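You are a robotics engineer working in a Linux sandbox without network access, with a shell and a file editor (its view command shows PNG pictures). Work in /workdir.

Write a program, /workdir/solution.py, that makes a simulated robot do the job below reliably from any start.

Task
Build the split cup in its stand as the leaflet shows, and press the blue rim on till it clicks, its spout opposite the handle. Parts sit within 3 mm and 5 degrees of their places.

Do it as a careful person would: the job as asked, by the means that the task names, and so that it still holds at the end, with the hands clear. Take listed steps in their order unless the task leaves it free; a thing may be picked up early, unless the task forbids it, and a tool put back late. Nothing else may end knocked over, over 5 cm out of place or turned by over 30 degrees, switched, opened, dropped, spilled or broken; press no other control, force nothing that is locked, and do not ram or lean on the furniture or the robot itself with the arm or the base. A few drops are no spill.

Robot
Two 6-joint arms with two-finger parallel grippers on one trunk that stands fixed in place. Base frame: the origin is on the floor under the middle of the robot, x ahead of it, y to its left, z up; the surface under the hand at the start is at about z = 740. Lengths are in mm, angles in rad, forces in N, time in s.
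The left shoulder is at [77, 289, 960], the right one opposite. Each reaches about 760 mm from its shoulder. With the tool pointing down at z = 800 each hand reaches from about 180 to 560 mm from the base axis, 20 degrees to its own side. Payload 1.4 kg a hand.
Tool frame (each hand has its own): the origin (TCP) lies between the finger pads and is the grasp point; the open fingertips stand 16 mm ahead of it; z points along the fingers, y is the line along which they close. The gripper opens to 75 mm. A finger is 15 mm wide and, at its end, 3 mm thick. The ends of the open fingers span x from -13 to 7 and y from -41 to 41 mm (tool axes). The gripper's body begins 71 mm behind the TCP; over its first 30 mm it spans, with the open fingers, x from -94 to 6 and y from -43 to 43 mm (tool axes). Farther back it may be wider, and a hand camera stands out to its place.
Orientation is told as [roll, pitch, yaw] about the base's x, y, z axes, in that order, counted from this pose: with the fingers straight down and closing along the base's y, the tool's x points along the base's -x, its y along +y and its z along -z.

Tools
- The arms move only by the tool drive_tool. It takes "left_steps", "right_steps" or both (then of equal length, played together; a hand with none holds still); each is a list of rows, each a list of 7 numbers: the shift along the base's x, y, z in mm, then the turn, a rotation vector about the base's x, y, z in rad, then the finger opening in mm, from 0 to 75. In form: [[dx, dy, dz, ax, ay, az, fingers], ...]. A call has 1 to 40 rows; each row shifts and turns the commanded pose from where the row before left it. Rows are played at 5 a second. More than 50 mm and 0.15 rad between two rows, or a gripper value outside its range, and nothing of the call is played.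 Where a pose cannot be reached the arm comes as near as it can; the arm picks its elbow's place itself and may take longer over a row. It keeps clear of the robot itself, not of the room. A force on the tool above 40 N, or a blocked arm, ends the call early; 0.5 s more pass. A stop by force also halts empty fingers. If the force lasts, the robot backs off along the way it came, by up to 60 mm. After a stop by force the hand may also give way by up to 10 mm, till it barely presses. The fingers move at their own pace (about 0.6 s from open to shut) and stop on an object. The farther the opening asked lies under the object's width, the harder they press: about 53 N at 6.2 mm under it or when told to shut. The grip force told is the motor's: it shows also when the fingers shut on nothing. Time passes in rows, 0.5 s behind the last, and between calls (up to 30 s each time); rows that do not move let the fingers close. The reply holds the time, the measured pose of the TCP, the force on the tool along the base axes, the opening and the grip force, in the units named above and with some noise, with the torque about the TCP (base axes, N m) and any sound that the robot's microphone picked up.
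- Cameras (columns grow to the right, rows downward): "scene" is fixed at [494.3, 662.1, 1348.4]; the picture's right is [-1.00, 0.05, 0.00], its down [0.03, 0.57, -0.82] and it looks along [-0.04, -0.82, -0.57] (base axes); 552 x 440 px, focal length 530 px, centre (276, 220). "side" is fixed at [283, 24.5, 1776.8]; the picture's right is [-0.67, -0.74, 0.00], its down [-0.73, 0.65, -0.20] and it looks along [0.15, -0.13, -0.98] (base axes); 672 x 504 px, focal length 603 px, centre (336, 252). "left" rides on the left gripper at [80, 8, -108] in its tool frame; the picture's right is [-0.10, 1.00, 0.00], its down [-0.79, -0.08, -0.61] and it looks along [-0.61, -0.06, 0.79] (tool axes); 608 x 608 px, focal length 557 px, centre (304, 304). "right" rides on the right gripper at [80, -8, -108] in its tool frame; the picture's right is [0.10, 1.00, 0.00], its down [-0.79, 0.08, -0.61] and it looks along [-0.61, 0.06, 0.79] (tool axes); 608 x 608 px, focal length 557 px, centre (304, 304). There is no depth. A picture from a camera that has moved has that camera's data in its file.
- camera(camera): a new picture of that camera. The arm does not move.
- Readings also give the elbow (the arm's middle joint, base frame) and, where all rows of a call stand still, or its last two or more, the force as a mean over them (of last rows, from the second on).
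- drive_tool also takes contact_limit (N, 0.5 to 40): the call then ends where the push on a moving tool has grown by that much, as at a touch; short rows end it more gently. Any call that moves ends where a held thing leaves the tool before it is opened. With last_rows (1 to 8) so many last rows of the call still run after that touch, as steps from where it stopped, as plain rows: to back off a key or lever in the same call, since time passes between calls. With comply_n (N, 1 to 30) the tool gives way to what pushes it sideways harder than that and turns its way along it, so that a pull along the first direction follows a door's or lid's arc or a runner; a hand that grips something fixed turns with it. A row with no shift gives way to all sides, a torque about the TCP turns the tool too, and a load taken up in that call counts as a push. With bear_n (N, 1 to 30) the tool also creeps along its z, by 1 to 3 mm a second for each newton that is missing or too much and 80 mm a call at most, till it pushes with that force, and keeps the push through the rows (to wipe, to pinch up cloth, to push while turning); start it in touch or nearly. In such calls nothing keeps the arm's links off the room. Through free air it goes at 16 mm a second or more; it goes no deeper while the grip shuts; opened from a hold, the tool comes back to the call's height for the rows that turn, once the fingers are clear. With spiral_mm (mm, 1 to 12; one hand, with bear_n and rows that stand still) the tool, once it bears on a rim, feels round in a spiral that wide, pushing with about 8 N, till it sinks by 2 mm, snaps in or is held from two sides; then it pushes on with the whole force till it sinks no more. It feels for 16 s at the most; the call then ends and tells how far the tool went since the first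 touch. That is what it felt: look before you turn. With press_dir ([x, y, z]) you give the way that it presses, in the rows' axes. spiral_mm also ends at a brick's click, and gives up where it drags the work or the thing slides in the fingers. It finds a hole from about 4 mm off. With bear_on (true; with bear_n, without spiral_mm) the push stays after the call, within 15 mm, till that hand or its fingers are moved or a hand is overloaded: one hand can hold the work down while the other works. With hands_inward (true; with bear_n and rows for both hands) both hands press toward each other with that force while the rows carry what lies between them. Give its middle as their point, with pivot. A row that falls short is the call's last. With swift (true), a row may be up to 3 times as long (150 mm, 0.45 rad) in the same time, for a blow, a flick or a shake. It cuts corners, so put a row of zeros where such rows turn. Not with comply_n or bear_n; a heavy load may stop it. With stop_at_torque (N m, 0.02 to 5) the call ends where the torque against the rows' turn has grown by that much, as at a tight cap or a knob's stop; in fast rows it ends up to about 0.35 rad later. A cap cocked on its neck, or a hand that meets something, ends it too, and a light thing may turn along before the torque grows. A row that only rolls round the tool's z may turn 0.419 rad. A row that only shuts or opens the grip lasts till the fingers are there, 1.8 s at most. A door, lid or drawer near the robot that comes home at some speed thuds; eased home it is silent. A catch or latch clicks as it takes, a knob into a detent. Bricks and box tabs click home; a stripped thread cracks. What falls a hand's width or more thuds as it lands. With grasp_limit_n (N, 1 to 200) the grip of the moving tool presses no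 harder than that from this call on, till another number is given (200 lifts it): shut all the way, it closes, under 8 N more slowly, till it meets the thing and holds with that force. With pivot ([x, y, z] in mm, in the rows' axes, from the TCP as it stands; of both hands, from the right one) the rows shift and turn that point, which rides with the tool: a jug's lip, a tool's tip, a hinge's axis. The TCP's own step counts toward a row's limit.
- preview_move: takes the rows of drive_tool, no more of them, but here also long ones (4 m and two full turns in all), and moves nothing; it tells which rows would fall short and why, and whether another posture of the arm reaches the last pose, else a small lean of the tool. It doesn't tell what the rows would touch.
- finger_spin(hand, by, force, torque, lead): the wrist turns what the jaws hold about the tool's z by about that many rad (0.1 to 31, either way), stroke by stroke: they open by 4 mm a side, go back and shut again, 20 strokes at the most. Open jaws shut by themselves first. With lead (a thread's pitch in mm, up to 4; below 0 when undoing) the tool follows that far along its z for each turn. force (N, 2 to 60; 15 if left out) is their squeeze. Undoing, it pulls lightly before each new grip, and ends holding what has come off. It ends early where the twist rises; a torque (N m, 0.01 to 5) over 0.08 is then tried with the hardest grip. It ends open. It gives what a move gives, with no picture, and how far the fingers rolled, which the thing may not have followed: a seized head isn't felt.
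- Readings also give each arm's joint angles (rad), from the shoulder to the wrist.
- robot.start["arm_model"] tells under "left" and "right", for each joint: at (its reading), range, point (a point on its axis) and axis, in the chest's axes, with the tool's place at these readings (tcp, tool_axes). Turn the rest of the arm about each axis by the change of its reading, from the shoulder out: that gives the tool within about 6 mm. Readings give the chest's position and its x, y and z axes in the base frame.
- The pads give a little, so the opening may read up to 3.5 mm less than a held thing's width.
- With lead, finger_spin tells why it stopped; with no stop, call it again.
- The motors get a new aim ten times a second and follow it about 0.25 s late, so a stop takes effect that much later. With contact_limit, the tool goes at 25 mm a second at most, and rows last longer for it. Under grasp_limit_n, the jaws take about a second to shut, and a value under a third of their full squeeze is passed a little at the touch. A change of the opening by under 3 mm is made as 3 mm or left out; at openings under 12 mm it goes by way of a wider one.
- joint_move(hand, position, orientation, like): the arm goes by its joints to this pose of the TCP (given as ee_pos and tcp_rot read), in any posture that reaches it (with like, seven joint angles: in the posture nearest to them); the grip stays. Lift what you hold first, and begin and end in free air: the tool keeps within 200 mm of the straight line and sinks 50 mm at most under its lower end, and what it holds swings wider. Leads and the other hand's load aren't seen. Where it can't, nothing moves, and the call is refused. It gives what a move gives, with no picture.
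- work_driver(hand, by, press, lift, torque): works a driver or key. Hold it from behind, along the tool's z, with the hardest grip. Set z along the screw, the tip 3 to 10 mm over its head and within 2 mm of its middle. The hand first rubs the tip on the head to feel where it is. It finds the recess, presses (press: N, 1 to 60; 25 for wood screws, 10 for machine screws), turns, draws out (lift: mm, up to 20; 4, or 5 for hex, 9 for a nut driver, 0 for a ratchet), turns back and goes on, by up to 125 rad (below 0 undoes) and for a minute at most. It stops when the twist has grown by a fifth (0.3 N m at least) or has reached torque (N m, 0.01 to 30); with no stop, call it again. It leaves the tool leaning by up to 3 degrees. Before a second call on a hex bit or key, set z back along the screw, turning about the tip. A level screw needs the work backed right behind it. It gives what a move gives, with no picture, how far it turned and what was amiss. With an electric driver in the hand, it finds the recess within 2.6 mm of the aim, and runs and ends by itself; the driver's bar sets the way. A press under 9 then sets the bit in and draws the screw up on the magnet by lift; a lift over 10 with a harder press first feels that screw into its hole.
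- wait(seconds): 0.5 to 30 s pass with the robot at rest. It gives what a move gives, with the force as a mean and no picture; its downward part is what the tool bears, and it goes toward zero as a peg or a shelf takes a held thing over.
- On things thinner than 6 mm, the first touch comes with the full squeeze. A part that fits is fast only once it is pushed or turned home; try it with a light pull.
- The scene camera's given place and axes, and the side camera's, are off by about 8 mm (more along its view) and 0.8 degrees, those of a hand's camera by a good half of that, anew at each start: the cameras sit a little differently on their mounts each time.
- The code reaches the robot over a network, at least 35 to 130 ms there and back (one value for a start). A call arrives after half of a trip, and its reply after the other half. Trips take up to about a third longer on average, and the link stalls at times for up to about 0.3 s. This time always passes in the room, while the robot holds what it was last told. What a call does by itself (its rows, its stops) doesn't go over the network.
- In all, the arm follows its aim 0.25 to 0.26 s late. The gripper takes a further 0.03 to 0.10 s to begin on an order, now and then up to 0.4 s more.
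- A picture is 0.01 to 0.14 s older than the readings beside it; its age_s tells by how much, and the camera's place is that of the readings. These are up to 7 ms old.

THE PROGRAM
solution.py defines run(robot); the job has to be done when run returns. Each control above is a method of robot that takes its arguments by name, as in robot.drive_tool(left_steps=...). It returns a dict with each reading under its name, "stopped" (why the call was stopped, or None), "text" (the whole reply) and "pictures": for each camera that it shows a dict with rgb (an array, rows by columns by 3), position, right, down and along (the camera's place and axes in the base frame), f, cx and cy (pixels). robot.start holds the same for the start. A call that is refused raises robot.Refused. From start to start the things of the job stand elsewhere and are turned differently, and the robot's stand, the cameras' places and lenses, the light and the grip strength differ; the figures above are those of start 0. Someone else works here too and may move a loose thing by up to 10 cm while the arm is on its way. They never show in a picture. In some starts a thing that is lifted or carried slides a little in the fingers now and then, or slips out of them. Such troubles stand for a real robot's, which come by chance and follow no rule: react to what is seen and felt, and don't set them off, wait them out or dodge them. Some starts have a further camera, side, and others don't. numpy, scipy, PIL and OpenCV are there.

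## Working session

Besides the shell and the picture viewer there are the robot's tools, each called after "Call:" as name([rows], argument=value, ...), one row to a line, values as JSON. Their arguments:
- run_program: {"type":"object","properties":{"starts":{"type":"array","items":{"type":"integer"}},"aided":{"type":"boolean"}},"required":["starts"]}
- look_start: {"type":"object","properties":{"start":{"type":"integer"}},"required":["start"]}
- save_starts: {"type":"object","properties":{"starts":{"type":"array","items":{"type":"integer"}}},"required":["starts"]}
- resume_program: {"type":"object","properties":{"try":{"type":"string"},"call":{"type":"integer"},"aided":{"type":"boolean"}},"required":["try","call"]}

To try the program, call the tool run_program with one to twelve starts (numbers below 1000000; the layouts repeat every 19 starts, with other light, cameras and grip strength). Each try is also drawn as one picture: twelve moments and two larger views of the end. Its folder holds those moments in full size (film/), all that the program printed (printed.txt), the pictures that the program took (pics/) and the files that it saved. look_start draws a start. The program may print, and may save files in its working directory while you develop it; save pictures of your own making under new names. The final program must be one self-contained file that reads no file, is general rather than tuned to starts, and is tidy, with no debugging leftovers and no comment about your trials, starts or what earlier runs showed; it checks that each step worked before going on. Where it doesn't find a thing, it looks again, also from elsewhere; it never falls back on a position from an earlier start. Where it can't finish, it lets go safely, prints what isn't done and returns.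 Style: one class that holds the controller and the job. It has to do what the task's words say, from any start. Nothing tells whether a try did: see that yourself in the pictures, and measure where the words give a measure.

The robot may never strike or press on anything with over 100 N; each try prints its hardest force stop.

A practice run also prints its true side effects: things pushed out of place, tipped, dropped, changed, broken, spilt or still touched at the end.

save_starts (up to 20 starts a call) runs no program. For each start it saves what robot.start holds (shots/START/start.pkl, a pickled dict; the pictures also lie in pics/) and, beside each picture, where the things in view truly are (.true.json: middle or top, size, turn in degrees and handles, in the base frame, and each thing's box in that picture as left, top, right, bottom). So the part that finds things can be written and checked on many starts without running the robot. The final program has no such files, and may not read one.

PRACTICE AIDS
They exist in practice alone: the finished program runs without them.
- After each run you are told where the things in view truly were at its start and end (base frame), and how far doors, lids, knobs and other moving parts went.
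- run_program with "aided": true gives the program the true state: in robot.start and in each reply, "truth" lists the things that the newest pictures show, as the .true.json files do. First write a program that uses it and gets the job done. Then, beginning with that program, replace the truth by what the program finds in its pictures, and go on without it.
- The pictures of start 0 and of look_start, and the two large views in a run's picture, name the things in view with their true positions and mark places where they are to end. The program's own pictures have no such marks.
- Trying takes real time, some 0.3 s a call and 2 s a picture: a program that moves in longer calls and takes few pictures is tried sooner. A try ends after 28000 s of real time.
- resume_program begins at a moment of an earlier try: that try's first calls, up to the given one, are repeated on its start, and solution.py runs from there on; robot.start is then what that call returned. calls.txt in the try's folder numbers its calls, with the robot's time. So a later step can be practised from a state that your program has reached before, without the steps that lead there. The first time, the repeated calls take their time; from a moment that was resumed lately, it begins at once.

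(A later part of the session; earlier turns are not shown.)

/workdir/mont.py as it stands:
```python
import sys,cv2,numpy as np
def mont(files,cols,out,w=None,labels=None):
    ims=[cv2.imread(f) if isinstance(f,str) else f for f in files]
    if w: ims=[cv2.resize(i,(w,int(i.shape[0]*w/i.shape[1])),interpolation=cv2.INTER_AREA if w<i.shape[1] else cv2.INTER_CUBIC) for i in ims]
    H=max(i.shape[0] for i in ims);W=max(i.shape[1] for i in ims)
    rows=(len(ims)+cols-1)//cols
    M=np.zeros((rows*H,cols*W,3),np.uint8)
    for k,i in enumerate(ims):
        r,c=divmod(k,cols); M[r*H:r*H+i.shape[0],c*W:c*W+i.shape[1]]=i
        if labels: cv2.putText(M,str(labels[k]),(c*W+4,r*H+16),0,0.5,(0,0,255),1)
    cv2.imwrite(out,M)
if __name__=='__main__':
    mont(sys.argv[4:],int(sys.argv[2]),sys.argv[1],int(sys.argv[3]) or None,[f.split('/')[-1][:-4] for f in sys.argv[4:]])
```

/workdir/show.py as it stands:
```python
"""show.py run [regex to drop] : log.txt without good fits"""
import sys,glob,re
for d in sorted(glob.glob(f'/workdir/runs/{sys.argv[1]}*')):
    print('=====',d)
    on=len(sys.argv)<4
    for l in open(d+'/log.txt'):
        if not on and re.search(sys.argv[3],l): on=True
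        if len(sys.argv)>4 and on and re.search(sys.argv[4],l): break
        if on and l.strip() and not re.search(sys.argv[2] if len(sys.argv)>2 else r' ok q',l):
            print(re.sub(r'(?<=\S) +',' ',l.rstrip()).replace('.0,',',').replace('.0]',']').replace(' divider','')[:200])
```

Call:
run_program(starts=[1,4,10,11,15,18,22,25], aided=true)

```text
start 1: the program ran to its end; ended at 617 s after 450 calls; force stops 0; side effects: none; picture: runs/019_start1/film.png
truly, at the start (base frame, mm): split cup middle [607.0, 126.0, 791.0], turned 3.0 degrees; wide divider middle [470.0, -355.0, 801.0], turned -90.0 degrees; medium divider middle [470.0, -235.0, 801.0], turned -90.0 degrees; medium divider middle [470.0, -395.0, 801.0], turned -90.0 degrees; narrow divider middle [470.0, -317.0, 801.0], turned -90.0 degrees; narrow divider middle [470.0, -277.0, 801.0], turned -90.0 degrees; cup handle middle [417.0, 269.0, 757.0], turned -123.0 degrees; spout rim middle [630.0, -291.0, 765.0], turned 0.0 degrees; cup stand middle [505.0, -85.0, 763.0], turned -90.0 degrees; split cup board middle [555.0, -85.0, 777.0], turned -90.0 degrees
truly, at the end (base frame, mm): split cup middle [497.0, -86.0, 809.0], turned -90.0 degrees; wide divider middle [505.0, -85.0, 823.0], turned -90.0 degrees; medium divider middle [504.0, -108.0, 823.0], turned -90.0 degrees; medium divider middle [505.0, -63.0, 823.0], turned -90.0 degrees; narrow divider middle [505.0, -42.0, 823.0], turned -90.0 degrees; narrow divider middle [503.0, -129.0, 823.0], turned -90.0 degrees; cup handle middle [420.0, -87.0, 812.0], turned -90.0 degrees; spout rim middle [518.0, -86.0, 860.0], turned -89.0 degrees
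done ['cup', 'wide divider', 'first medium divider', 'second medium divider', 'first narrow divider', 'second narrow divider', 'handle', 'rim'] calls 450 pics 159 cpu 92 t 616.6

start 4: the program ran to its end; ended at 559 s after 385 calls; force stops 0; side effects: none; picture: runs/019_start4/film.png
truly, at the start (base frame, mm): split cup middle [549.0, 207.0, 791.0], turned 10.0 degrees; wide divider middle [470.0, -255.0, 801.0], turned -90.0 degrees; medium divider middle [470.0, -135.0, 801.0], turned -90.0 degrees; medium divider middle [470.0, -295.0, 801.0], turned -90.0 degrees; narrow divider middle [470.0, -217.0, 801.0], turned -90.0 degrees; narrow divider middle [470.0, -177.0, 801.0], turned -90.0 degrees; cup handle middle [476.0, 370.0, 757.0], turned -49.0 degrees; spout rim middle [616.0, -171.0, 765.0], turned -88.0 degrees; cup stand middle [505.0, 15.0, 763.0], turned -90.0 degrees; split cup board middle [555.0, 15.0, 777.0], turned -90.0 degrees
truly, at the end (base frame, mm): split cup middle [497.0, 14.0, 809.0], turned -89.0 degrees; wide divider middle [506.0, 14.0, 823.0], turned -89.0 degrees; medium divider middle [504.0, -8.0, 823.0], turned -89.0 degrees; medium divider middle [503.0, 36.0, 823.0], turned -89.0 degrees; narrow divider middle [505.0, 58.0, 823.0], turned -89.0 degrees; narrow divider middle [506.0, -30.0, 823.0], turned -89.0 degrees; cup handle middle [421.0, 13.0, 813.0], turned -89.0 degrees; spout rim middle [518.0, 15.0, 860.0], turned -87.0 degrees
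done ['cup', 'wide divider', 'first medium divider', 'second medium divider', 'first narrow divider', 'second narrow divider', 'handle', 'rim'] calls 385 pics 134 cpu 84 t 559.0

start 10: the program ran to its end; ended at 560 s after 366 calls; force stops 0; side effects: none; picture: runs/019_start10/film.png
truly, at the start (base frame, mm): split cup middle [555.0, 196.0, 791.0], turned -21.0 degrees; wide divider middle [470.0, -255.0, 801.0], turned -90.0 degrees; medium divider middle [470.0, -135.0, 801.0], turned -90.0 degrees; medium divider middle [470.0, -295.0, 801.0], turned -90.0 degrees; narrow divider middle [470.0, -216.0, 801.0], turned -90.0 degrees; narrow divider middle [470.0, -176.0, 801.0], turned -90.0 degrees; cup handle middle [459.0, 462.0, 748.0], turned 64.0 degrees; spout rim middle [630.0, -191.0, 765.0], turned 0.0 degrees; cup stand middle [505.0, 15.0, 763.0], turned -90.0 degrees; split cup board middle [555.0, 15.0, 777.0], turned -90.0 degrees
truly, at the end (base frame, mm): split cup middle [497.0, 14.0, 809.0], turned -90.0 degrees; wide divider middle [503.0, 15.0, 823.0], turned -89.0 degrees; medium divider middle [505.0, -7.0, 823.0], turned -90.0 degrees; medium divider middle [505.0, 37.0, 823.0], turned -90.0 degrees; narrow divider middle [505.0, 58.0, 823.0], turned -90.0 degrees; narrow divider middle [503.0, -29.0, 823.0], turned -90.0 degrees; cup handle middle [420.0, 13.0, 812.0], turned -90.0 degrees; spout rim middle [518.0, 14.0, 860.0], turned -90.0 degrees
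done ['cup', 'wide divider', 'first medium divider', 'second medium divider', 'first narrow divider', 'second narrow divider', 'handle', 'rim'] calls 366 pics 134 cpu 83 t 559.9

start 11: the program ran to its end; ended at 1364 s after 1054 calls; force stops 2, the hardest at 40 N; side effects: none; picture: runs/019_start11/film.png
truly, at the start (base frame, mm): split cup middle [581.0, 228.0, 791.0], turned -19.0 degrees; wide divider middle [520.0, -255.0, 801.0], turned -90.0 degrees; medium divider middle [520.0, -135.0, 801.0], turned -90.0 degrees; medium divider middle [520.0, -295.0, 801.0], turned -90.0 degrees; narrow divider middle [520.0, -217.0, 801.0], turned -90.0 degrees; narrow divider middle [520.0, -177.0, 801.0], turned -90.0 degrees; cup handle middle [513.0, 427.0, 757.0], turned -57.0 degrees; spout rim middle [680.0, -191.0, 765.0], turned 0.0 degrees; cup stand middle [555.0, 15.0, 763.0], turned -90.0 degrees; split cup board middle [605.0, 15.0, 777.0], turned -90.0 degrees
truly, at the end (base frame, mm): split cup middle [552.0, 13.0, 809.0], turned -90.0 degrees; wide divider middle [560.0, 14.0, 823.0], turned -90.0 degrees; medium divider middle [559.0, -8.0, 823.0], turned -90.0 degrees; medium divider middle [559.0, 35.0, 823.0], turned -90.0 degrees; narrow divider middle [560.0, 57.0, 823.0], turned -90.0 degrees; narrow divider middle [560.0, -30.0, 823.0], turned -90.0 degrees; cup handle middle [475.0, 13.0, 812.0], turned -90.0 degrees; spout rim middle [572.0, 14.0, 860.0], turned -87.0 degrees
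done ['cup', 'wide divider', 'first medium divider', 'second medium divider', 'first narrow divider', 'second narrow divider', 'handle', 'rim'] calls 1054 pics 297 cpu 164 t 1363.5

start 15: the program ran to its end; ended at 533 s after 368 calls; force stops 0; side effects: none; picture: runs/019_start15/film.png
truly, at the start (base frame, mm): split cup middle [557.0, 129.0, 791.0], turned 10.0 degrees; wide divider middle [470.0, -355.0, 801.0], turned -90.0 degrees; medium divider middle [470.0, -235.0, 801.0], turned -90.0 degrees; medium divider middle [470.0, -395.0, 801.0], turned -90.0 degrees; narrow divider middle [470.0, -317.0, 801.0], turned -90.0 degrees; narrow divider middle [470.0, -277.0, 801.0], turned -90.0 degrees; cup handle middle [427.0, 219.0, 757.0], turned -126.0 degrees; spout rim middle [630.0, -291.0, 765.0], turned 0.0 degrees; cup stand middle [505.0, -85.0, 763.0], turned -90.0 degrees; split cup board middle [555.0, -85.0, 777.0], turned -90.0 degrees
truly, at the end (base frame, mm): split cup middle [498.0, -86.0, 809.0], turned -89.0 degrees; wide divider middle [504.0, -86.0, 823.0], turned -89.0 degrees; medium divider middle [505.0, -108.0, 823.0], turned -89.0 degrees; medium divider middle [506.0, -63.0, 823.0], turned -89.0 degrees; narrow divider middle [505.0, -42.0, 823.0], turned -89.0 degrees; narrow divider middle [505.0, -130.0, 823.0], turned -89.0 degrees; cup handle middle [422.0, -87.0, 812.0], turned -89.0 degrees; spout rim middle [519.0, -85.0, 860.0], turned -88.0 degrees; cup stand middle [505.0, -85.0, 763.0], turned -90.0 degrees
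done ['cup', 'wide divider', 'first medium divider', 'second medium divider', 'first narrow divider', 'second narrow divider', 'handle', 'rim'] calls 368 pics 134 cpu 88 t 533.1

start 18: the program ran to its end; ended at 681 s after 518 calls; force stops 0; side effects: none; picture: runs/019_start18/film.png
truly, at the start (base frame, mm): split cup middle [578.0, 154.0, 791.0], turned -100.0 degrees; wide divider middle [470.0, -305.0, 801.0], turned -90.0 degrees; medium divider middle [470.0, -185.0, 801.0], turned -90.0 degrees; medium divider middle [470.0, -345.0, 801.0], turned -90.0 degrees; narrow divider middle [470.0, -266.0, 801.0], turned -90.0 degrees; narrow divider middle [470.0, -226.0, 801.0], turned -90.0 degrees; cup handle middle [432.0, 271.0, 757.0], turned -53.0 degrees; spout rim middle [630.0, -241.0, 765.0], turned 0.0 degrees; cup stand middle [505.0, -35.0, 763.0], turned -90.0 degrees; split cup board middle [555.0, -35.0, 777.0], turned -90.0 degrees
truly, at the end (base frame, mm): split cup middle [496.0, -36.0, 809.0], turned -89.0 degrees; wide divider middle [502.0, -36.0, 823.0], turned -89.0 degrees; medium divider middle [503.0, -58.0, 823.0], turned -89.0 degrees; medium divider middle [502.0, -15.0, 823.0], turned -89.0 degrees; narrow divider middle [502.0, 8.0, 823.0], turned -89.0 degrees; narrow divider middle [504.0, -80.0, 823.0], turned -89.0 degrees; cup handle middle [419.0, -37.0, 812.0], turned -89.0 degrees; spout rim middle [517.0, -36.0, 860.0], turned -89.0 degrees
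done ['cup', 'wide divider', 'first medium divider', 'second medium divider', 'first narrow divider', 'second narrow divider', 'handle', 'rim'] calls 518 pics 196 cpu 106 t 681.2

start 22: the program ran to its end; ended at 601 s after 401 calls; force stops 0; side effects: none; picture: runs/019_start22/film.png
truly, at the start (base frame, mm): split cup middle [522.0, 82.0, 791.0], turned 94.0 degrees; wide divider middle [470.0, -405.0, 801.0], turned -90.0 degrees; medium divider middle [470.0, -285.0, 801.0], turned -90.0 degrees; medium divider middle [470.0, -445.0, 801.0], turned -90.0 degrees; narrow divider middle [470.0, -367.0, 801.0], turned -90.0 degrees; narrow divider middle [470.0, -327.0, 801.0], turned -90.0 degrees; cup handle middle [487.0, 233.0, 772.0], turned -176.0 degrees; spout rim middle [630.0, -341.0, 765.0], turned 0.0 degrees; cup stand middle [505.0, -135.0, 763.0], turned -90.0 degrees; split cup board middle [555.0, -135.0, 777.0], turned -90.0 degrees
truly, at the end (base frame, mm): split cup middle [497.0, -135.0, 809.0], turned -90.0 degrees; wide divider middle [504.0, -135.0, 823.0], turned -90.0 degrees; medium divider middle [504.0, -157.0, 823.0], turned -90.0 degrees; medium divider middle [504.0, -113.0, 823.0], turned -90.0 degrees; narrow divider middle [506.0, -91.0, 823.0], turned -90.0 degrees; narrow divider middle [505.0, -179.0, 823.0], turned -90.0 degrees; cup handle middle [421.0, -135.0, 812.0], turned -90.0 degrees; spout rim middle [518.0, -135.0, 860.0], turned -89.0 degrees; cup stand middle [505.0, -135.0, 763.0], turned -90.0 degrees
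done ['cup', 'wide divider', 'first medium divider', 'second medium divider', 'first narrow divider', 'second narrow divider', 'handle', 'rim'] calls 401 pics 144 cpu 94 t 600.7

start 25: the program ran to its end; ended at 790 s after 519 calls; force stops 0; side effects: none; picture: runs/019_start25/film.png
truly, at the start (base frame, mm): split cup middle [575.0, 198.0, 791.0], turned 0.0 degrees; wide divider middle [520.0, -255.0, 801.0], turned -90.0 degrees; medium divider middle [520.0, -135.0, 801.0], turned -90.0 degrees; medium divider middle [520.0, -295.0, 801.0], turned -90.0 degrees; narrow divider middle [520.0, -217.0, 801.0], turned -90.0 degrees; narrow divider middle [520.0, -177.0, 801.0], turned -90.0 degrees; cup handle middle [484.0, 331.0, 757.0], turned -25.0 degrees; spout rim middle [680.0, -191.0, 765.0], turned 0.0 degrees; cup stand middle [555.0, 15.0, 763.0], turned -90.0 degrees
truly, at the end (base frame, mm): split cup middle [548.0, 14.0, 809.0], turned -89.0 degrees; wide divider middle [554.0, 13.0, 823.0], turned -89.0 degrees; medium divider middle [555.0, 35.0, 823.0], turned -89.0 degrees; medium divider middle [554.0, -8.0, 823.0], turned -89.0 degrees; narrow divider middle [557.0, -30.0, 823.0], turned -89.0 degrees; narrow divider middle [553.0, 58.0, 823.0], turned -89.0 degrees; cup handle middle [471.0, 13.0, 812.0], turned -89.0 degrees; spout rim middle [573.0, -53.0, 819.0], turned -156.0 degrees
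Stopped: the rim was not found. Not in place: rim.
done ['cup', 'wide divider', 'first medium divider', 'second medium divider', 'first narrow divider', 'second narrow divider', 'handle'] calls 519 pics 191 cpu 132 t 789.8
```

```bash
cd /workdir; python show.py 019_start11 ' ok q|reach c|confirm|straight|set_fing|let_go|holds True|> take|< place|insert None|take True|put_down|inspect True|joints allow|survey' | cut -c1-190 | head -80
```

```text
===== /workdir/runs/019_start11
 > place c23 t77 cup
  < plan left grip47 dir [ 17. 46. -87.] spot None
  > insert c34 t95 cup
 > place c59 t125 wide
  < plan right grip9 dir [ 71. -3. -71.] spot None
   o29 right wide BAD q0.35 e2 s4 [ 0.2 1.2 1.4 3.3 -6.7 11.7]
  > insert c71 t140 wide
 > place c97 t174 first medium
  < plan right grip8 dir [ 64. -3. -77.] spot None
  > insert c107 t186 first medium
 > place c133 t212 second medium
  < plan right grip9 dir [ 71. -3. -71.] spot None
  > insert c146 t229 second medium
 > place c169 t261 first narrow
  < plan right grip7 dir [ 57. -0. -82.] spot None
  > insert c179 t274 first narrow
 > place c202 t297 second narrow
  < plan right grip10 dir [ 76. -1. -64.] spot None
  > insert c212 t312 second narrow
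 > place c240 t348 handle
  < plan left grip31 dir [ -2. 34. -94.] spot [[0, -1, 0, 385], [0, 0, 1, 243.1], [-1, 0, 0, 747.2]]
  < plan left grip11 dir [ 1. 0. -100.] spot [[-0, 1, -0, 385.1], [-0, -0, -1, 243], [-1, 0, 0, 746.9]]
   o103 left handle BAD q0.00 e-53 s0 [ 0. -0. -0. 0. 0. -0.1]
  < take False [385.4 242.6 741.8] true [311, 233, 748] -178.0 90 err [74.4 9.6 -6.2]
  < plan left grip18 dir [ 2. -34. -94.] spot None
   < bear 1 [[-0.3, 0.9, 3.5]]
  > insert c282 t428 handle
 > place c304 t456 rim
  < plan right grip52 dir [ 4. 17. -98.] spot [[-0.9, 0.5, 0, 298.9], [-0.5, -0.9, 0, -223.7], [0, 0, 1, 737.1]]
   < travel FAILED ('right', array([ 0.3, -0.1, 1.9, 1.2, -0.1, -0.6]))
  < plan left grip73 dir [ 13. -48. -87.] spot None
  > insert c365 t553 rim
  > press_home c411 t600 rim
   < bear 5 [[9.4, 3.9, -3.1], [0.4, 1.3, 11.2]]
   < bear 9 [[7.2, 3.4, 3.6], [-5.3, 2, 15.2]]
   < bear 13 [[3.5, 1.5, 17.8], [-7.2, 3.9, 20.3]]
   < bear 17 [[2.4, 2.2, 21.7], [-7.4, 3.2, 25.2]]
   < bear 21 [[2, 1.9, 26.6], [-6.2, 3.8, 28.7]]
   < bear 26 [[2.1, 1.6, 31.5], [-7.7, 4.2, 34.8]]
   < bear 0 [[6.2, 2.1, 5.2], [-6.6, 2.2, 4.6]]
  < press_home None [561.9 -7.1 856.6] true [569, 14, 861] -91.0 0 err [ -7.1 -21.1 -4.4]
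  > press_home c456 t655 rim
   < bear 5 [[6.2, 3.4, -1.4], [-1.3, 0.7, 10.8]]
   < bear 9 [[6.3, 3.6, 3.7], [-1.4, 0.4, 16.3]]
   < bear 13 [[3.9, 3.2, 17.6], [-7.9, 3.7, 20.8]]
   < bear 17 [[3.5, 1.8, 23.4], [-4.6, 3, 25.3]]
   < bear 21 [[2.1, 0.5, 27.9], [-8.8, 5.2, 27.9]]
   < bear 26 [[2.1, 1.1, 33], [-11.3, 5.6, 35.7]]
   < bear 0 [[4.1, 0.4, 6.3], [-3.6, 2, 5.7]]
  < press_home None [562.8 -7.8 855.2] true [570, 14, 861] -91.0 0 err [ -7.2 -21.8 -5.8]
  > press_home c497 t706 rim
   < bear 5 [[8.5, 3.5, -1.5], [-2.9, 1.1, 10.6]]
   < bear 9 [[1.6, 0.9, 1.7], [-1.2, 1.7, 16.1]]
   < bear 13 [[5.9, 2.4, 16.8], [-7.8, 3.8, 18.8]]
   < bear 17 [[3.1, 1.8, 23.1], [-7.2, 3.8, 24.6]]
   < bear 21 [[2.2, 1.3, 27.5], [-7.9, 3.6, 29.2]]
   < bear 26 [[1.9, 1, 32.3], [-10, 4.3, 35.3]]
   < bear 0 [[4.9, 1.2, 5.6], [6, 0.6, 8.1]]
  < press_home None [562.9 -7.2 855.1] true [571, 14, 861] -92.0 0 err [ -8.1 -21.2 -5.9]
  < plan left grip350 dir [ 27. -71. -66.] spot None
  > insert c554 t788 rim
  > set_aside c608 t838
   o191 left stand BAD q0.22 e-0 s0 [-1.2 -0.1 -0.9 -0.5 1.2 0.6]
  < plan left grip349 dir [ 46. 53. -71.] spot None
   < bear 1 [[-3.9, 2, 10.1]]
  > insert c633 t879 rim
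  > press_home c654 t902 rim
   o208 left rim BAD q0.40 e17 s17 [ 5.3 4.4 0.3 7.5 -5.1 17. ]
   < bear 5 [[7.8, 3, 8.7], [-0.4, 0.6, 10.4]]
   < bear 9 [[4.1, 1.3, 14.1], [-4.8, 2, 15.1]]
   < bear 13 [[0.9, 1.4, 17.8], [-6.9, 2.7, 21]]
   < bear 17 [[-0.6, -0.3, 21.5], [-6.1, 4.3, 25.2]]
   < bear 21 [[-2.8, -0.3, 25.1], [-10, 3.8, 29.1]]
   < bear 26 [[-3.9, -2, 30.9], [-9.6, 5, 35.5]]
   < bear 0 [[7.7, 3.2, 1.6], [-8.1, 4.2, 4]]
  < press_home None [562.5 -8.2 856.1] true [562, 2, 867] -93.0 3 err [ 0.5 -10.2 -10.9]
  o210 left rim BAD q0.38 e10 s43 [ 9.3 -4.1 2.9 -3.5 11.5 50.2]
  < inspect False off [ 6. -0.4 3.2 51.7 40. -25.6] true [562, 2, 867] -93.0 3 err [ -0.5 -17.7 -8.6]
  < plan right grip531 dir [ 66. 31. -68.] spot None
```

```bash
cd /workdir && python show.py 019_start25 'joints allow|reach c|stand ok|board ok' '> place.*rim' | cut -c1-190 | head -90
```

```text
===== /workdir/runs/019_start25
 > place c272 t394 rim
  < plan right grip21 dir [ 32. 38. -87.] spot [[-0.5, 0.9, 0, 307.2], [-0.9, -0.5, 0, -215.7], [0, 0, 1, 737.3]]
  > take c272 t394 rim
   o111 right rim ok q0.55 e53 s3 [ -2.1 -1. 1.8 -6.4 -11.3 5.7]
   o112 right rim ok q0.46 e37 s2 [ 0.1 0.7 0.6 4. -8.1 1. ]
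   o113 right rim ok q0.50 e36 s1 [-0.1 -0. 0.1 4.7 -1.6 -2.4]
   < set_fingers right 0 -> 10.6 50.1
   < straight c282 [ 5.6 1. 11.7] F[0.3, 0.1, -4.4]
   o114 right rim ok q0.55 e65 s1 [ 1.3 1.6 -0.9 5.9 4.5 -1. ]
   < holds True w10.6 off [ 219.7 114.3 -59.2 -27.3 25.9 1576. ] true [668, -193, 799] 0.0 3 err [-3.4 9.8 -4.1]
  < take True [ 664.6 -183.2 794.9] true [668, -193, 799] 0.0 3 err [-3.4 9.8 -4.1]
  > put_down c284 t414 rim
   o115 right rim ok q0.55 e64 s11 [ 1. 0.8 1. -14.7 -12.7 -10.7]
   < holds True w10.2 off [ 233.3 -243. -41.3 -11. -7.4 -540.9] true [325, -221, 818] -122.0 2 err [-5.5 -1.6 -3. ]
   < straight c288 [-0.3 0.4 -1.7] F[0.7, -1.3, 3.6]
   > let_go c288 t423
    < set_fingers right 21 -> 21.4 0.2
    < straight c291 [-1. -1.1 1.8] F[0.9, -0.9, -3.9]
  < put_down None [ 319.3 -223. 752.6] true [324, -222, 756] -122.0 0 err [-4.7 -1. -3.4]
  > confirm c292 t428 rim
   o116 right rim ok q0.73 e140 s2 [ -3.7 -2.9 23.9 -15.4 -1.9 -4.9]
  < confirm True [ 318.6 -218.4 751.3] true [324, -222, 756] -122.0 0 err [-5.4 3.6 -4.7]
  < plan left grip46 dir [ 21. -36. -91.] spot None
  > take c294 t433 rim
   o117 left rim ok q0.55 e70 s12 [ 2.6 3. 6.6 18. -29.1 4.6]
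   o118 left rim ok q0.57 e74 s9 [ 3.5 0.1 -0.7 9.3 -5. -4.9]
   o119 left rim ok q0.54 e53 s11 [ 3.7 0.9 -0.1 9.7 -9.6 -6.1]
   < set_fingers left 0 -> 12.2 50.1
   < straight c316 [ 2.7 -0.4 7.9] F[-0.2, 1.3, -3.4]
   o120 left rim ok q0.56 e55 s4 [ 1.5 2.9 -0.8 1.5 1.3 -9.1]
   < holds True w12.2 off [ 230.6 -246.4 -55.3 -16.2 -22.9 -556.5] true [322, -219, 799] -122.0 2 err [-6.5 -0.6 1.3]
  < take True [ 315.5 -219.6 800.3] true [322, -219, 799] -122.0 2 err [-6.5 -0.6 1.3]
  > insert c318 t464 rim
   o121 right cup ok q0.70 e100 s1 [ 0.6 -0.2 0.5 1.1 -8.7 2.2]
   o122 left cup ok q0.59 e58 s1 [-0.6 -0.1 0.1 -2.4 -2.7 -1.5]
   o121 right rim ok q0.66 e83 s9 [-3.6 -1. 1. -9.5 19.4 -4.6]
   o122 left rim ok q0.56 e54 s6 [ 1.6 1.4 -0.7 7. -11.2 1.3]
   < holds True w12.2 off [-4.9 -3.6 31.9 -8.4 15.8 -0.1] true [565, 19, 892] -90.0 2 err [-7.6 6.9 -5.4]
   o123 right cup ok q0.72 e77 s1 [ 0.9 -0.1 0.2 1.9 0.2 -7.7]
   o124 left cup ok q0.68 e25 s4 [-0.9 -0.7 2. 2. -2.7 -1.2]
   o123 right rim ok q0.68 e90 s9 [ -2.7 1.6 0.5 24.5 -23.8 1.5]
   o124 left rim ok q0.55 e47 s17 [ 1.4 1.4 -0.4 15.2 -23.5 3.2]
   < holds True w11.8 off [ -0.5 -0.1 13.5 38.6 -30.2 8.4] true [568, 15, 874] -90.0 3 err [-7.7 7. -5.2]
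   o125 right cup ok q0.71 e74 s0 [ 0.5 -0.5 0.3 0.3 0.3 -1.6]
   o126 left cup ok q0.77 e52 s1 [-0.6 -0. 0.1 -3.4 3.4 0.2]
   o125 right rim ok q0.67 e88 s4 [-2.8 0.6 -0.1 -9. 3.8 -0.9]
   o126 left rim ok q0.58 e56 s15 [ 1.2 1. -0.7 4.2 -22.3 2.7]
   < holds True w11.8 off [ 0.2 0.1 15.4 15.1 -27.8 -1.4] true [569, 14, 875] -90.0 2 err [-8.2 7.2 -4.6]
   < straight c333 [-0.5 0.8 -3.6] F[-12.1, 6.4, -0.6]
   o127 right cup ok q0.62 e39 s1 [ 0.4 -0.1 -0.1 -2.7 -4.8 -0.4]
   o128 left cup ok q0.71 e18 s0 [-0.4 -0.2 0.6 0.1 -1.7 -0. ]
   o127 right rim ok q0.69 e88 s4 [-2.9 1.2 -0.9 -6.1 5.8 1.8]
   o128 left rim ok q0.62 e48 s10 [ 1.6 1.6 -1.3 7.9 -15.1 1.7]
   < holds True w11.8 off [-0.1 0.4 1.8 3.6 -4.3 1.6] true [569, 14, 861] -90.0 0 err [-7.7 7.2 -4.4]
   > let_go c335 t484
    < set_fingers left 21 -> 20.8 0.0
    < straight c338 [-2.5 0.8 -4. ] F[-13.2, 5.5, -2.6]
  < insert None [561.6 21.1 856.5] true [569, 14, 861] -90.0 0 err [-7.4 7.1 -4.5]
  o129 left stand BAD q0.20 e-3 s0 [-0.2 -0.7 -0.4 -2.2 0.2 0.3]
  o129 left cup BAD q0.16 e-12 s1 [ -1.5 0.7 0.6 2.9 2.8 -10.8]
  o129 left rim ok q0.55 e70 s31 [ 6.9 13.1 15.5 53.3 -31.4 6.7]
  o130 right cup ok q0.43 e26 s7 [ 0.6 -0.9 0.6 -4.7 -16.5 11.5]
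  o130 right rim BAD q0.09 e-66 s1 [ 0.3 0.2 -1.4 2.4 3.9 -1.8]
  < inspect False off [ 4.8 10.3 16.5 47.3 -27.7 -3.1] true [569, 14, 861] -90.0 0 err [ 2.1 2.3 11. ]
  > confirm c341 t491 rim
   o131 left cup BAD q0.35 e5 s7 [ 0.1 -1. -2.7 6.5 0.8 1.5]
   o131 left rim ok q0.76 e140 s2 [ -4.3 -8.9 8.2 -47.9 19.8 -0.5]
  < confirm True [561.9 20.5 854.1] true [569, 14, 861] -90.0 0 err [-7.1 6.5 -6.9]
  < plan left grip320 dir [ 12. -49. -86.] spot [[0.9, -0.5, 0, 319.2], [0.5, 0.9, 0, 85.4], [0, 0, 1, 736.3]]
  > take c344 t502 rim
   o132 left rim ok q0.56 e35 s1 [ 0.4 -0.2 1.2 9.7 -8.2 0.4]
   o133 left rim ok q0.63 e47 s5 [ 0. 0.4 2.4 6.2 -8.8 3. ]
   o134 left rim ok q0.63 e50 s12 [ 3.1 -1.3 -1.3 -2. -10.5 -5.1]
   < set_fingers left 0 -> 10.9 49.9
   < straight c361 [3.1 1.9 2.7] F[-1.4, 1.5, -5.5]
   o135 left rim ok q0.58 e59 s1 [ 1.2 0.3 1.6 16.2 10.8 -21.7]
   < holds True w10.9 off [ 3.2 -4.2 64.4 21.3 -5.9 -35.6] true [564, 11, 923] -90.0 1 err [-6.6 6. -3.6]
  < take True [557.4 17. 919.4] true [564, 11, 923] -90.0 1 err [-6.6 6. -3.6]
  > put_down c363 t527 rim
   o136 left rim ok q0.58 e57 s0 [ 0.3 0.1 -0.1 2. -1.6 -6.3]
   < holds True w10.9 off [ -65.2 -225.7 -47.7 3.3 -26.8 2070.1] true [324, 90, 812] 31.0 2 err [-10. 4.7 -2.6]
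   < straight c367 [ 1.7 0.8 -1.4] F[-0.6, -1.9, 4.9]
   > let_go c367 t536
    < set_fingers left 21 -> 20.8 0.0
    < straight c370 [-3.2 2.4 -2.4] F[1, -1.4, -4]
  < put_down None [310.6 96.2 751.9] true [321, 92, 756] 33.0 0 err [-10.4 4.2 -4.1]
  > confirm c371 t542 rim
   o137 left rim ok q0.70 e127 s2 [-0.8 -2. 24.2 5.1 6.2 58.6]
  < confirm True [311.2 94. 750.9] true [321, 92, 756] 33.0 0 err [-9.8 2. -5.1]
```

View /workdir/runs/019_start25/film.png

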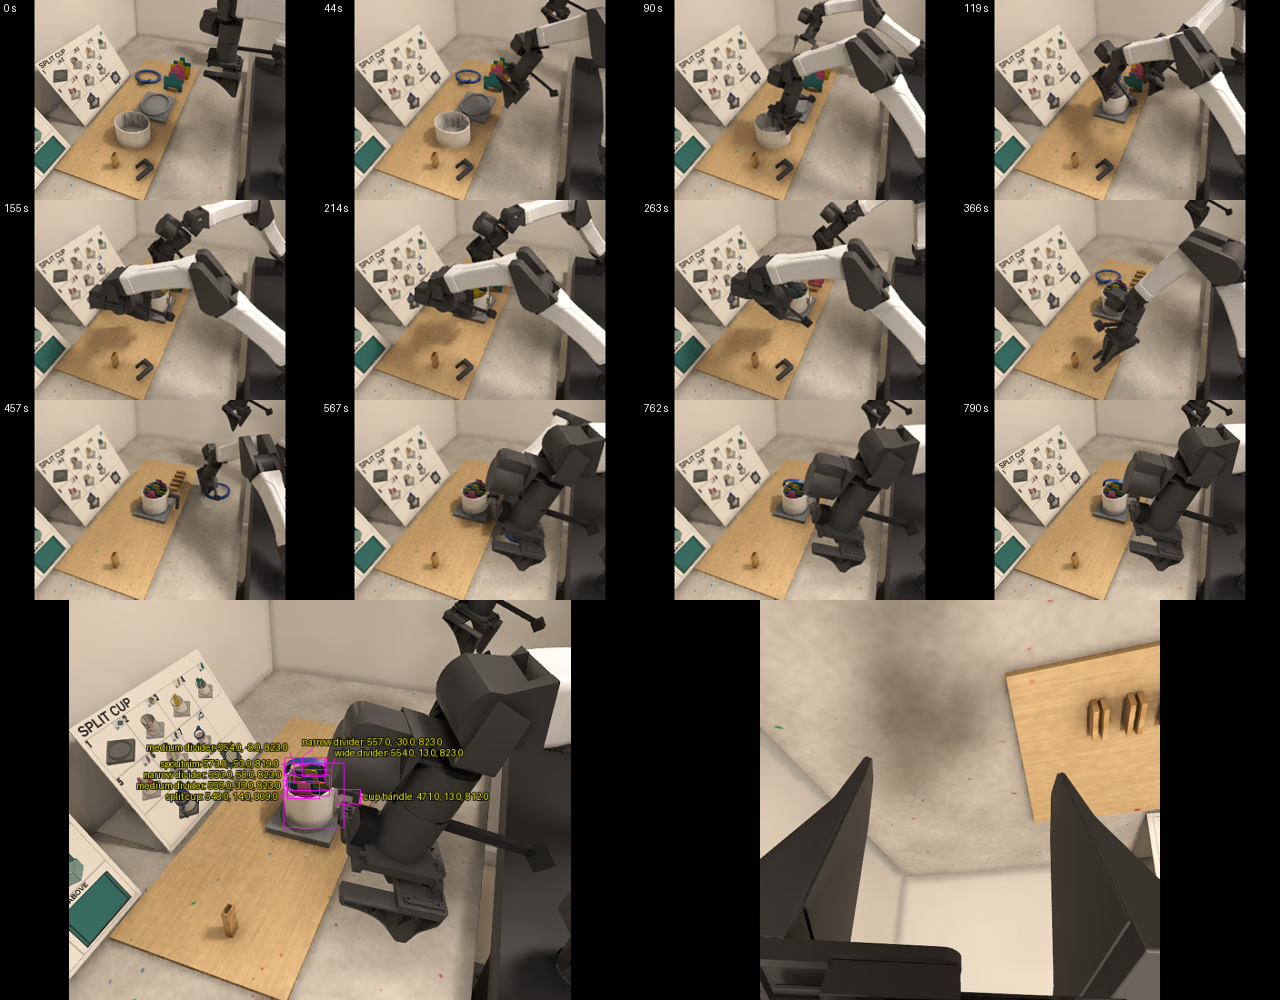

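```bash
cd /workdir && python show.py 019_start25 'joints allow|stand ok|board ok' '> confirm c371' | cut -c1-170 | head -100; cd runs/019_start25; python ../../mont.py /workdir/v/m.png 3 600 o119_left.jpg o127_right.jpg o128_left.jpg o129_left.jpg o130_right.jpg o131_left.jpg
```

```text
===== /workdir/runs/019_start25
  > confirm c371 t542 rim
   o137 left rim ok q0.70 e127 s2 [-0.8 -2. 24.2 5.1 6.2 58.6]
  < confirm True [311.2 94. 750.9] true [321, 92, 756] 33.0 0 err [-9.8 2. -5.1]
  < plan right grip424 dir [ -6. 50. -87.] spot None
  > take c373 t546 rim
   o138 right rim ok q0.51 e42 s5 [-0.5 1.3 0.6 22.9 9.1 -7.4]
   < reach c377 [ 0.2 -0.2 0.1 0. -0.1 -0.1]
   o139 right rim ok q0.56 e69 s11 [ -0.7 1.3 -0.7 -2.7 -15. 18.6]
   < reach c385 [ 0.1 -1.9 1.1 0.3 0. -0.1]
   o140 right rim ok q0.51 e51 s7 [-0.6 2.8 -1.4 -6.2 -5. 6.9]
   < reach c389 [-0.6 -1.7 1.3 0.1 -0.3 -0.2]
   < bear 1 [[-5.8, -5.8, 3.1]]
   < set_fingers right 0 -> 12.2 50.3
   < straight c392 [-1. -0.8 6.9] F[1.7, 1.3, -3.6]
   o141 right rim ok q0.60 e71 s3 [-0.7 0.7 -0.7 -1.7 -2.1 34.1]
   < holds True w11.8 off [ -65.9 -229. -57.5 -29.6 26.6 2174.8] true [320, 91, 802] 33.0 2 err [-10.6 3.3 -1.9]
  < take True [309.4 94.3 800.1] true [320, 91, 802] 33.0 2 err [-10.6 3.3 -1.9]
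  > insert c394 t577 rim
   o142 left cup ok q0.68 e82 s1 [-1.2 -0.5 0.6 -4.4 3.1 1.8]
   o143 right cup ok q0.51 e38 s2 [-0.2 -1.2 -0.1 5.3 -4.3 1.4]
   o142 left rim ok q0.63 e87 s6 [ 0.7 -1.3 -0.1 -5.2 -10.3 -11.4]
   o143 right rim ok q0.55 e57 s3 [0.1 1.5 0.1 2.4 3.1 4.9]
   < holds True w11.8 off [ 6. -2.8 17. -34. -29.7 -4.8] true [565, 9, 877] -91.0 3 err [-6.4 5.7 -5.9]
   < reach c400 [-0.5 -0.1 0.6 0. 0.1 0. ]
   o144 left cup ok q0.71 e66 s3 [-1. 0.2 0.8 1.4 -8.2 7.8]
   o145 right cup ok q0.55 e30 s3 [-0.3 -1.6 1.7 1.2 -0.9 -5.1]
   o144 left rim ok q0.63 e84 s24 [ 0.8 0.2 2.9 29.2 20. -10.1]
   o145 right rim ok q0.46 e31 s8 [ 0.6 0.9 -0.8 3.9 13.5 -3.8]
   < holds True w11.8 off [ 2.5 0.6 13.2 14.1 5.6 -10.5] true [567, 13, 875] -91.0 3 err [-5.4 5.2 -6.9]
   < reach c405 [ 0.6 -0.2 0.3 -0.4 -0.5 -0.1]
   o146 left cup ok q0.72 e68 s1 [-0.1 -0.5 0.4 -0.5 -5.8 5. ]
   o147 right cup ok q0.59 e52 s2 [ 0.1 -1. 0.7 5.6 0.3 -6.3]
   o146 left rim ok q0.64 e88 s11 [ 0.2 -1.4 1.3 14.4 12.7 -8.4]
   o147 right rim ok q0.50 e41 s21 [ 0. 0.5 0.6 18.1 17.5 -0.4]
   < holds True w11.8 off [-0.9 -0. 14.9 24.4 21.1 -0.4] true [566, 16, 876] -91.0 3 err [-5.5 5.3 -6.1]
   < straight c408 [-0.8 -1.2 -8.9] F[-10.1, -7, 3]
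   o148 left cup ok q0.66 e47 s1 [-0.6 -0.5 0.8 -3.4 -2.3 1.5]
   o149 right cup ok q0.52 e28 s2 [ 0.5 -0.4 0.3 2.4 -0.3 -6.5]
   o148 left rim ok q0.67 e95 s5 [-0.1 -1. 1.2 8.1 7.8 -7.1]
   o149 right rim ok q0.51 e45 s12 [-0.1 1. -0.7 14.5 11.7 2.2]
   < holds True w11.8 off [-2. 1.4 8.4 27.2 11.3 2.9] true [568, 17, 870] -91.0 2 err [-6.1 5.1 -6.6]
   < straight c411 [ 1. -0.2 7.2] F[-12.4, -7.5, -1.7]
   < reach c417 [0.1 0.4 0.5 0.2 0. 0.2]
   o150 left cup ok q0.71 e65 s1 [-0.6 -0.4 0.4 -1.1 -4.4 8.2]
   o151 right cup ok q0.60 e60 s5 [-0. -0.6 2. -3.4 -0.3 -8.6]
   o150 left rim ok q0.63 e85 s10 [ 1.2 -1.3 -1.6 -0.8 6.3 -8. ]
   o151 right rim ok q0.54 e52 s24 [ 0.3 1.9 1. 16.1 12.2 1.1]
   < holds True w11.8 off [-1.4 -0.5 15.2 8.3 11.8 -5.6] true [568, 16, 877] -91.0 2 err [-7.4 5.5 -7.1]
   < reach c420 [ 0.3 -0.8 -0.1 -0.5 -0.1 0. ]
   o152 left cup ok q0.72 e72 s4 [-1.1 -0.7 1.4 -9.4 7.5 -0.8]
   o153 right cup ok q0.54 e47 s2 [-0. -1. 1. 0.9 -4.3 -1.3]
   o152 left rim ok q0.62 e82 s2 [ 0.1 0.7 0.9 -0.2 3.5 -4.1]
   o153 right rim ok q0.55 e55 s11 [-0.2 1. -0.9 12.1 10.3 4.9]
   < holds True w11.8 off [ 0. 1.2 16.3 20.2 7.2 1.8] true [569, 15, 878] -91.0 1 err [-6.6 5.4 -6.9]
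   < reach c424 [-0.1 0.4 0.8 -0.4 -0.2 -0.2]
   o154 left cup ok q0.68 e49 s1 [-1. -0.6 0.8 -1.4 0.1 5.1]
   o155 right cup ok q0.53 e28 s1 [ 0. -1.1 0.9 1.5 0.7 -2.6]
   o154 left rim ok q0.65 e92 s1 [ 0.2 -0.2 0.6 -3.7 2.1 -5.9]
   o155 right rim ok q0.56 e58 s9 [-0.2 1.1 -0.8 10.3 8.7 4.4]
   < holds True w11.8 off [ 0. 0.3 12.2 14.4 9. 0.8] true [568, 15, 874] -91.0 1 err [-6.5 5.4 -7. ]
   < straight c427 [-1.5 0.5 -0.7] F[-8.6, -4.2, 1.6]
   o156 left cup ok q0.72 e35 s0 [-0.8 -0.4 0.7 -1.4 0.4 2.7]
   o157 right cup ok q0.50 e26 s2 [ 0.1 -1. 0.1 -2.2 2. -2.4]
   o156 left rim ok q0.68 e85 s1 [ 0.2 -0.1 0.6 2.9 0.6 -6.5]
   o157 right rim ok q0.56 e46 s7 [-0. 1.4 -0.8 13.1 3.7 5.9]
   < holds True w11.8 off [ 1.5 2.6 -0.2 17.2 -5.1 -4. ] true [569, 14, 862] -91.0 1 err [-5.5 5. -7.4]
   > let_go c429 t614
    < set_fingers right 21 -> 20.8 0.0
    < straight c432 [ 9.5 5.5 34. ] F[3.8, 2.1, 3.4]
  < insert None [563.4 18.9 854.1] true [569, 13, 861] -93.0 0 err [-5.6 5.9 -6.9]
  o158 left cup ok q0.63 e34 s1 [-0.3 0.4 -0.2 -5.1 0.3 5. ]
  o158 left rim ok q0.66 e80 s1 [ 1.1 -0.5 0.8 -7.8 -4.9 -40.7]
  o159 right cup ok q0.52 e27 s1 [ 0.4 -0.6 0.6 -0.6 2.8 -3.6]
  o159 right rim ok q0.60 e45 s4 [-0.3 1.6 -0.9 10.2 4.7 6.8]
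  < inspect True off [ 1.8 2.1 -0.1 14.9 -7.7 -35.8] true [569, 13, 861] -93.0 0 err [-5.8 5.2 -6.2]
  > press_home c435 t620 rim
   o160 right rim BAD q0.06 e-69 s1 [-0.3 1.3 -0.3 0.3 -1.1 -4.5]
   < reach c440 [ 0.4 -0.6 0.4 -0. -0. -0. ]
   o161 right rim BAD q0.05 e-72 s1 [ 0.1 -1. -0.9 -1.1 -1.5 0.9]
   < reach c443 [ 0.5 -0.1 0.6 0. -0.1 0.1]
   < straight c444 [-1.8 -1.5 -4.1] F[9.8, 3.7, 1.4]
   o162 left rim BAD q0.07 e-71 s3 [ 2.4 -1.5 0.5 -0.3 -8.4 -2.7]
   < reach c451 [ 0.2 -0.1 0.7 0. -0.1 -0.1]
   o163 left rim BAD q0.06 e-70 s2 [ 1.3 1.3 -1.6 -5.8 4.4 0.4]
   < reach c452 [-0.4 0. -0.7 0. -0. -0.1]
   < straight c453 [2.2 0.8 2.9] F[-4.8, 2.2, 1]
   < bear 5 [[-4.5, -2.2, 4.7], [-10.7, 2.7, 6.5]]
   < bear 9 [[-3.3, -1.3, 12.3], [-8.1, 2.9, 11]]
   < bear 13 [[-4, -2.3, 16.7], [-2, 0.5, 17.1]]
   < bear 17 [[-3, -1.5, 21.7], [-2.1, 0.5, 22.3]]
   < bear 21 [[-8.4, -3.1, 25.7], [-6.1, 2.6, 25.5]]
   < bear 26 [[-3.9, -1.5, 34.1], [-9, 3.6, 30.6]]
   < bear 0 [[-4.1, -1.6, 3], [-9.7, 3.4, 2.3]]
   < set_fingers right 50 -> 50.2 0.0
   < set_fingers left 50 -> 50.6 0.1
  < press_home None [563.2 18.2 854.8] true [573, -53, 819] -156.0 63 err [-9.8 71.2 35.8]
  o164 left cup ok q0.68 e34 s1 [ 0. -0.5 0.7 2.1 0.4 8.4]
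  o164 left rim BAD q0.09 e-60 s2 [ 2. 0. -1.1 15.9 12.2 6.6]
  o165 right stand BAD q0.38 e5 s1 [-0.2 1.2 -0. 2.2 4. -1.8]
```

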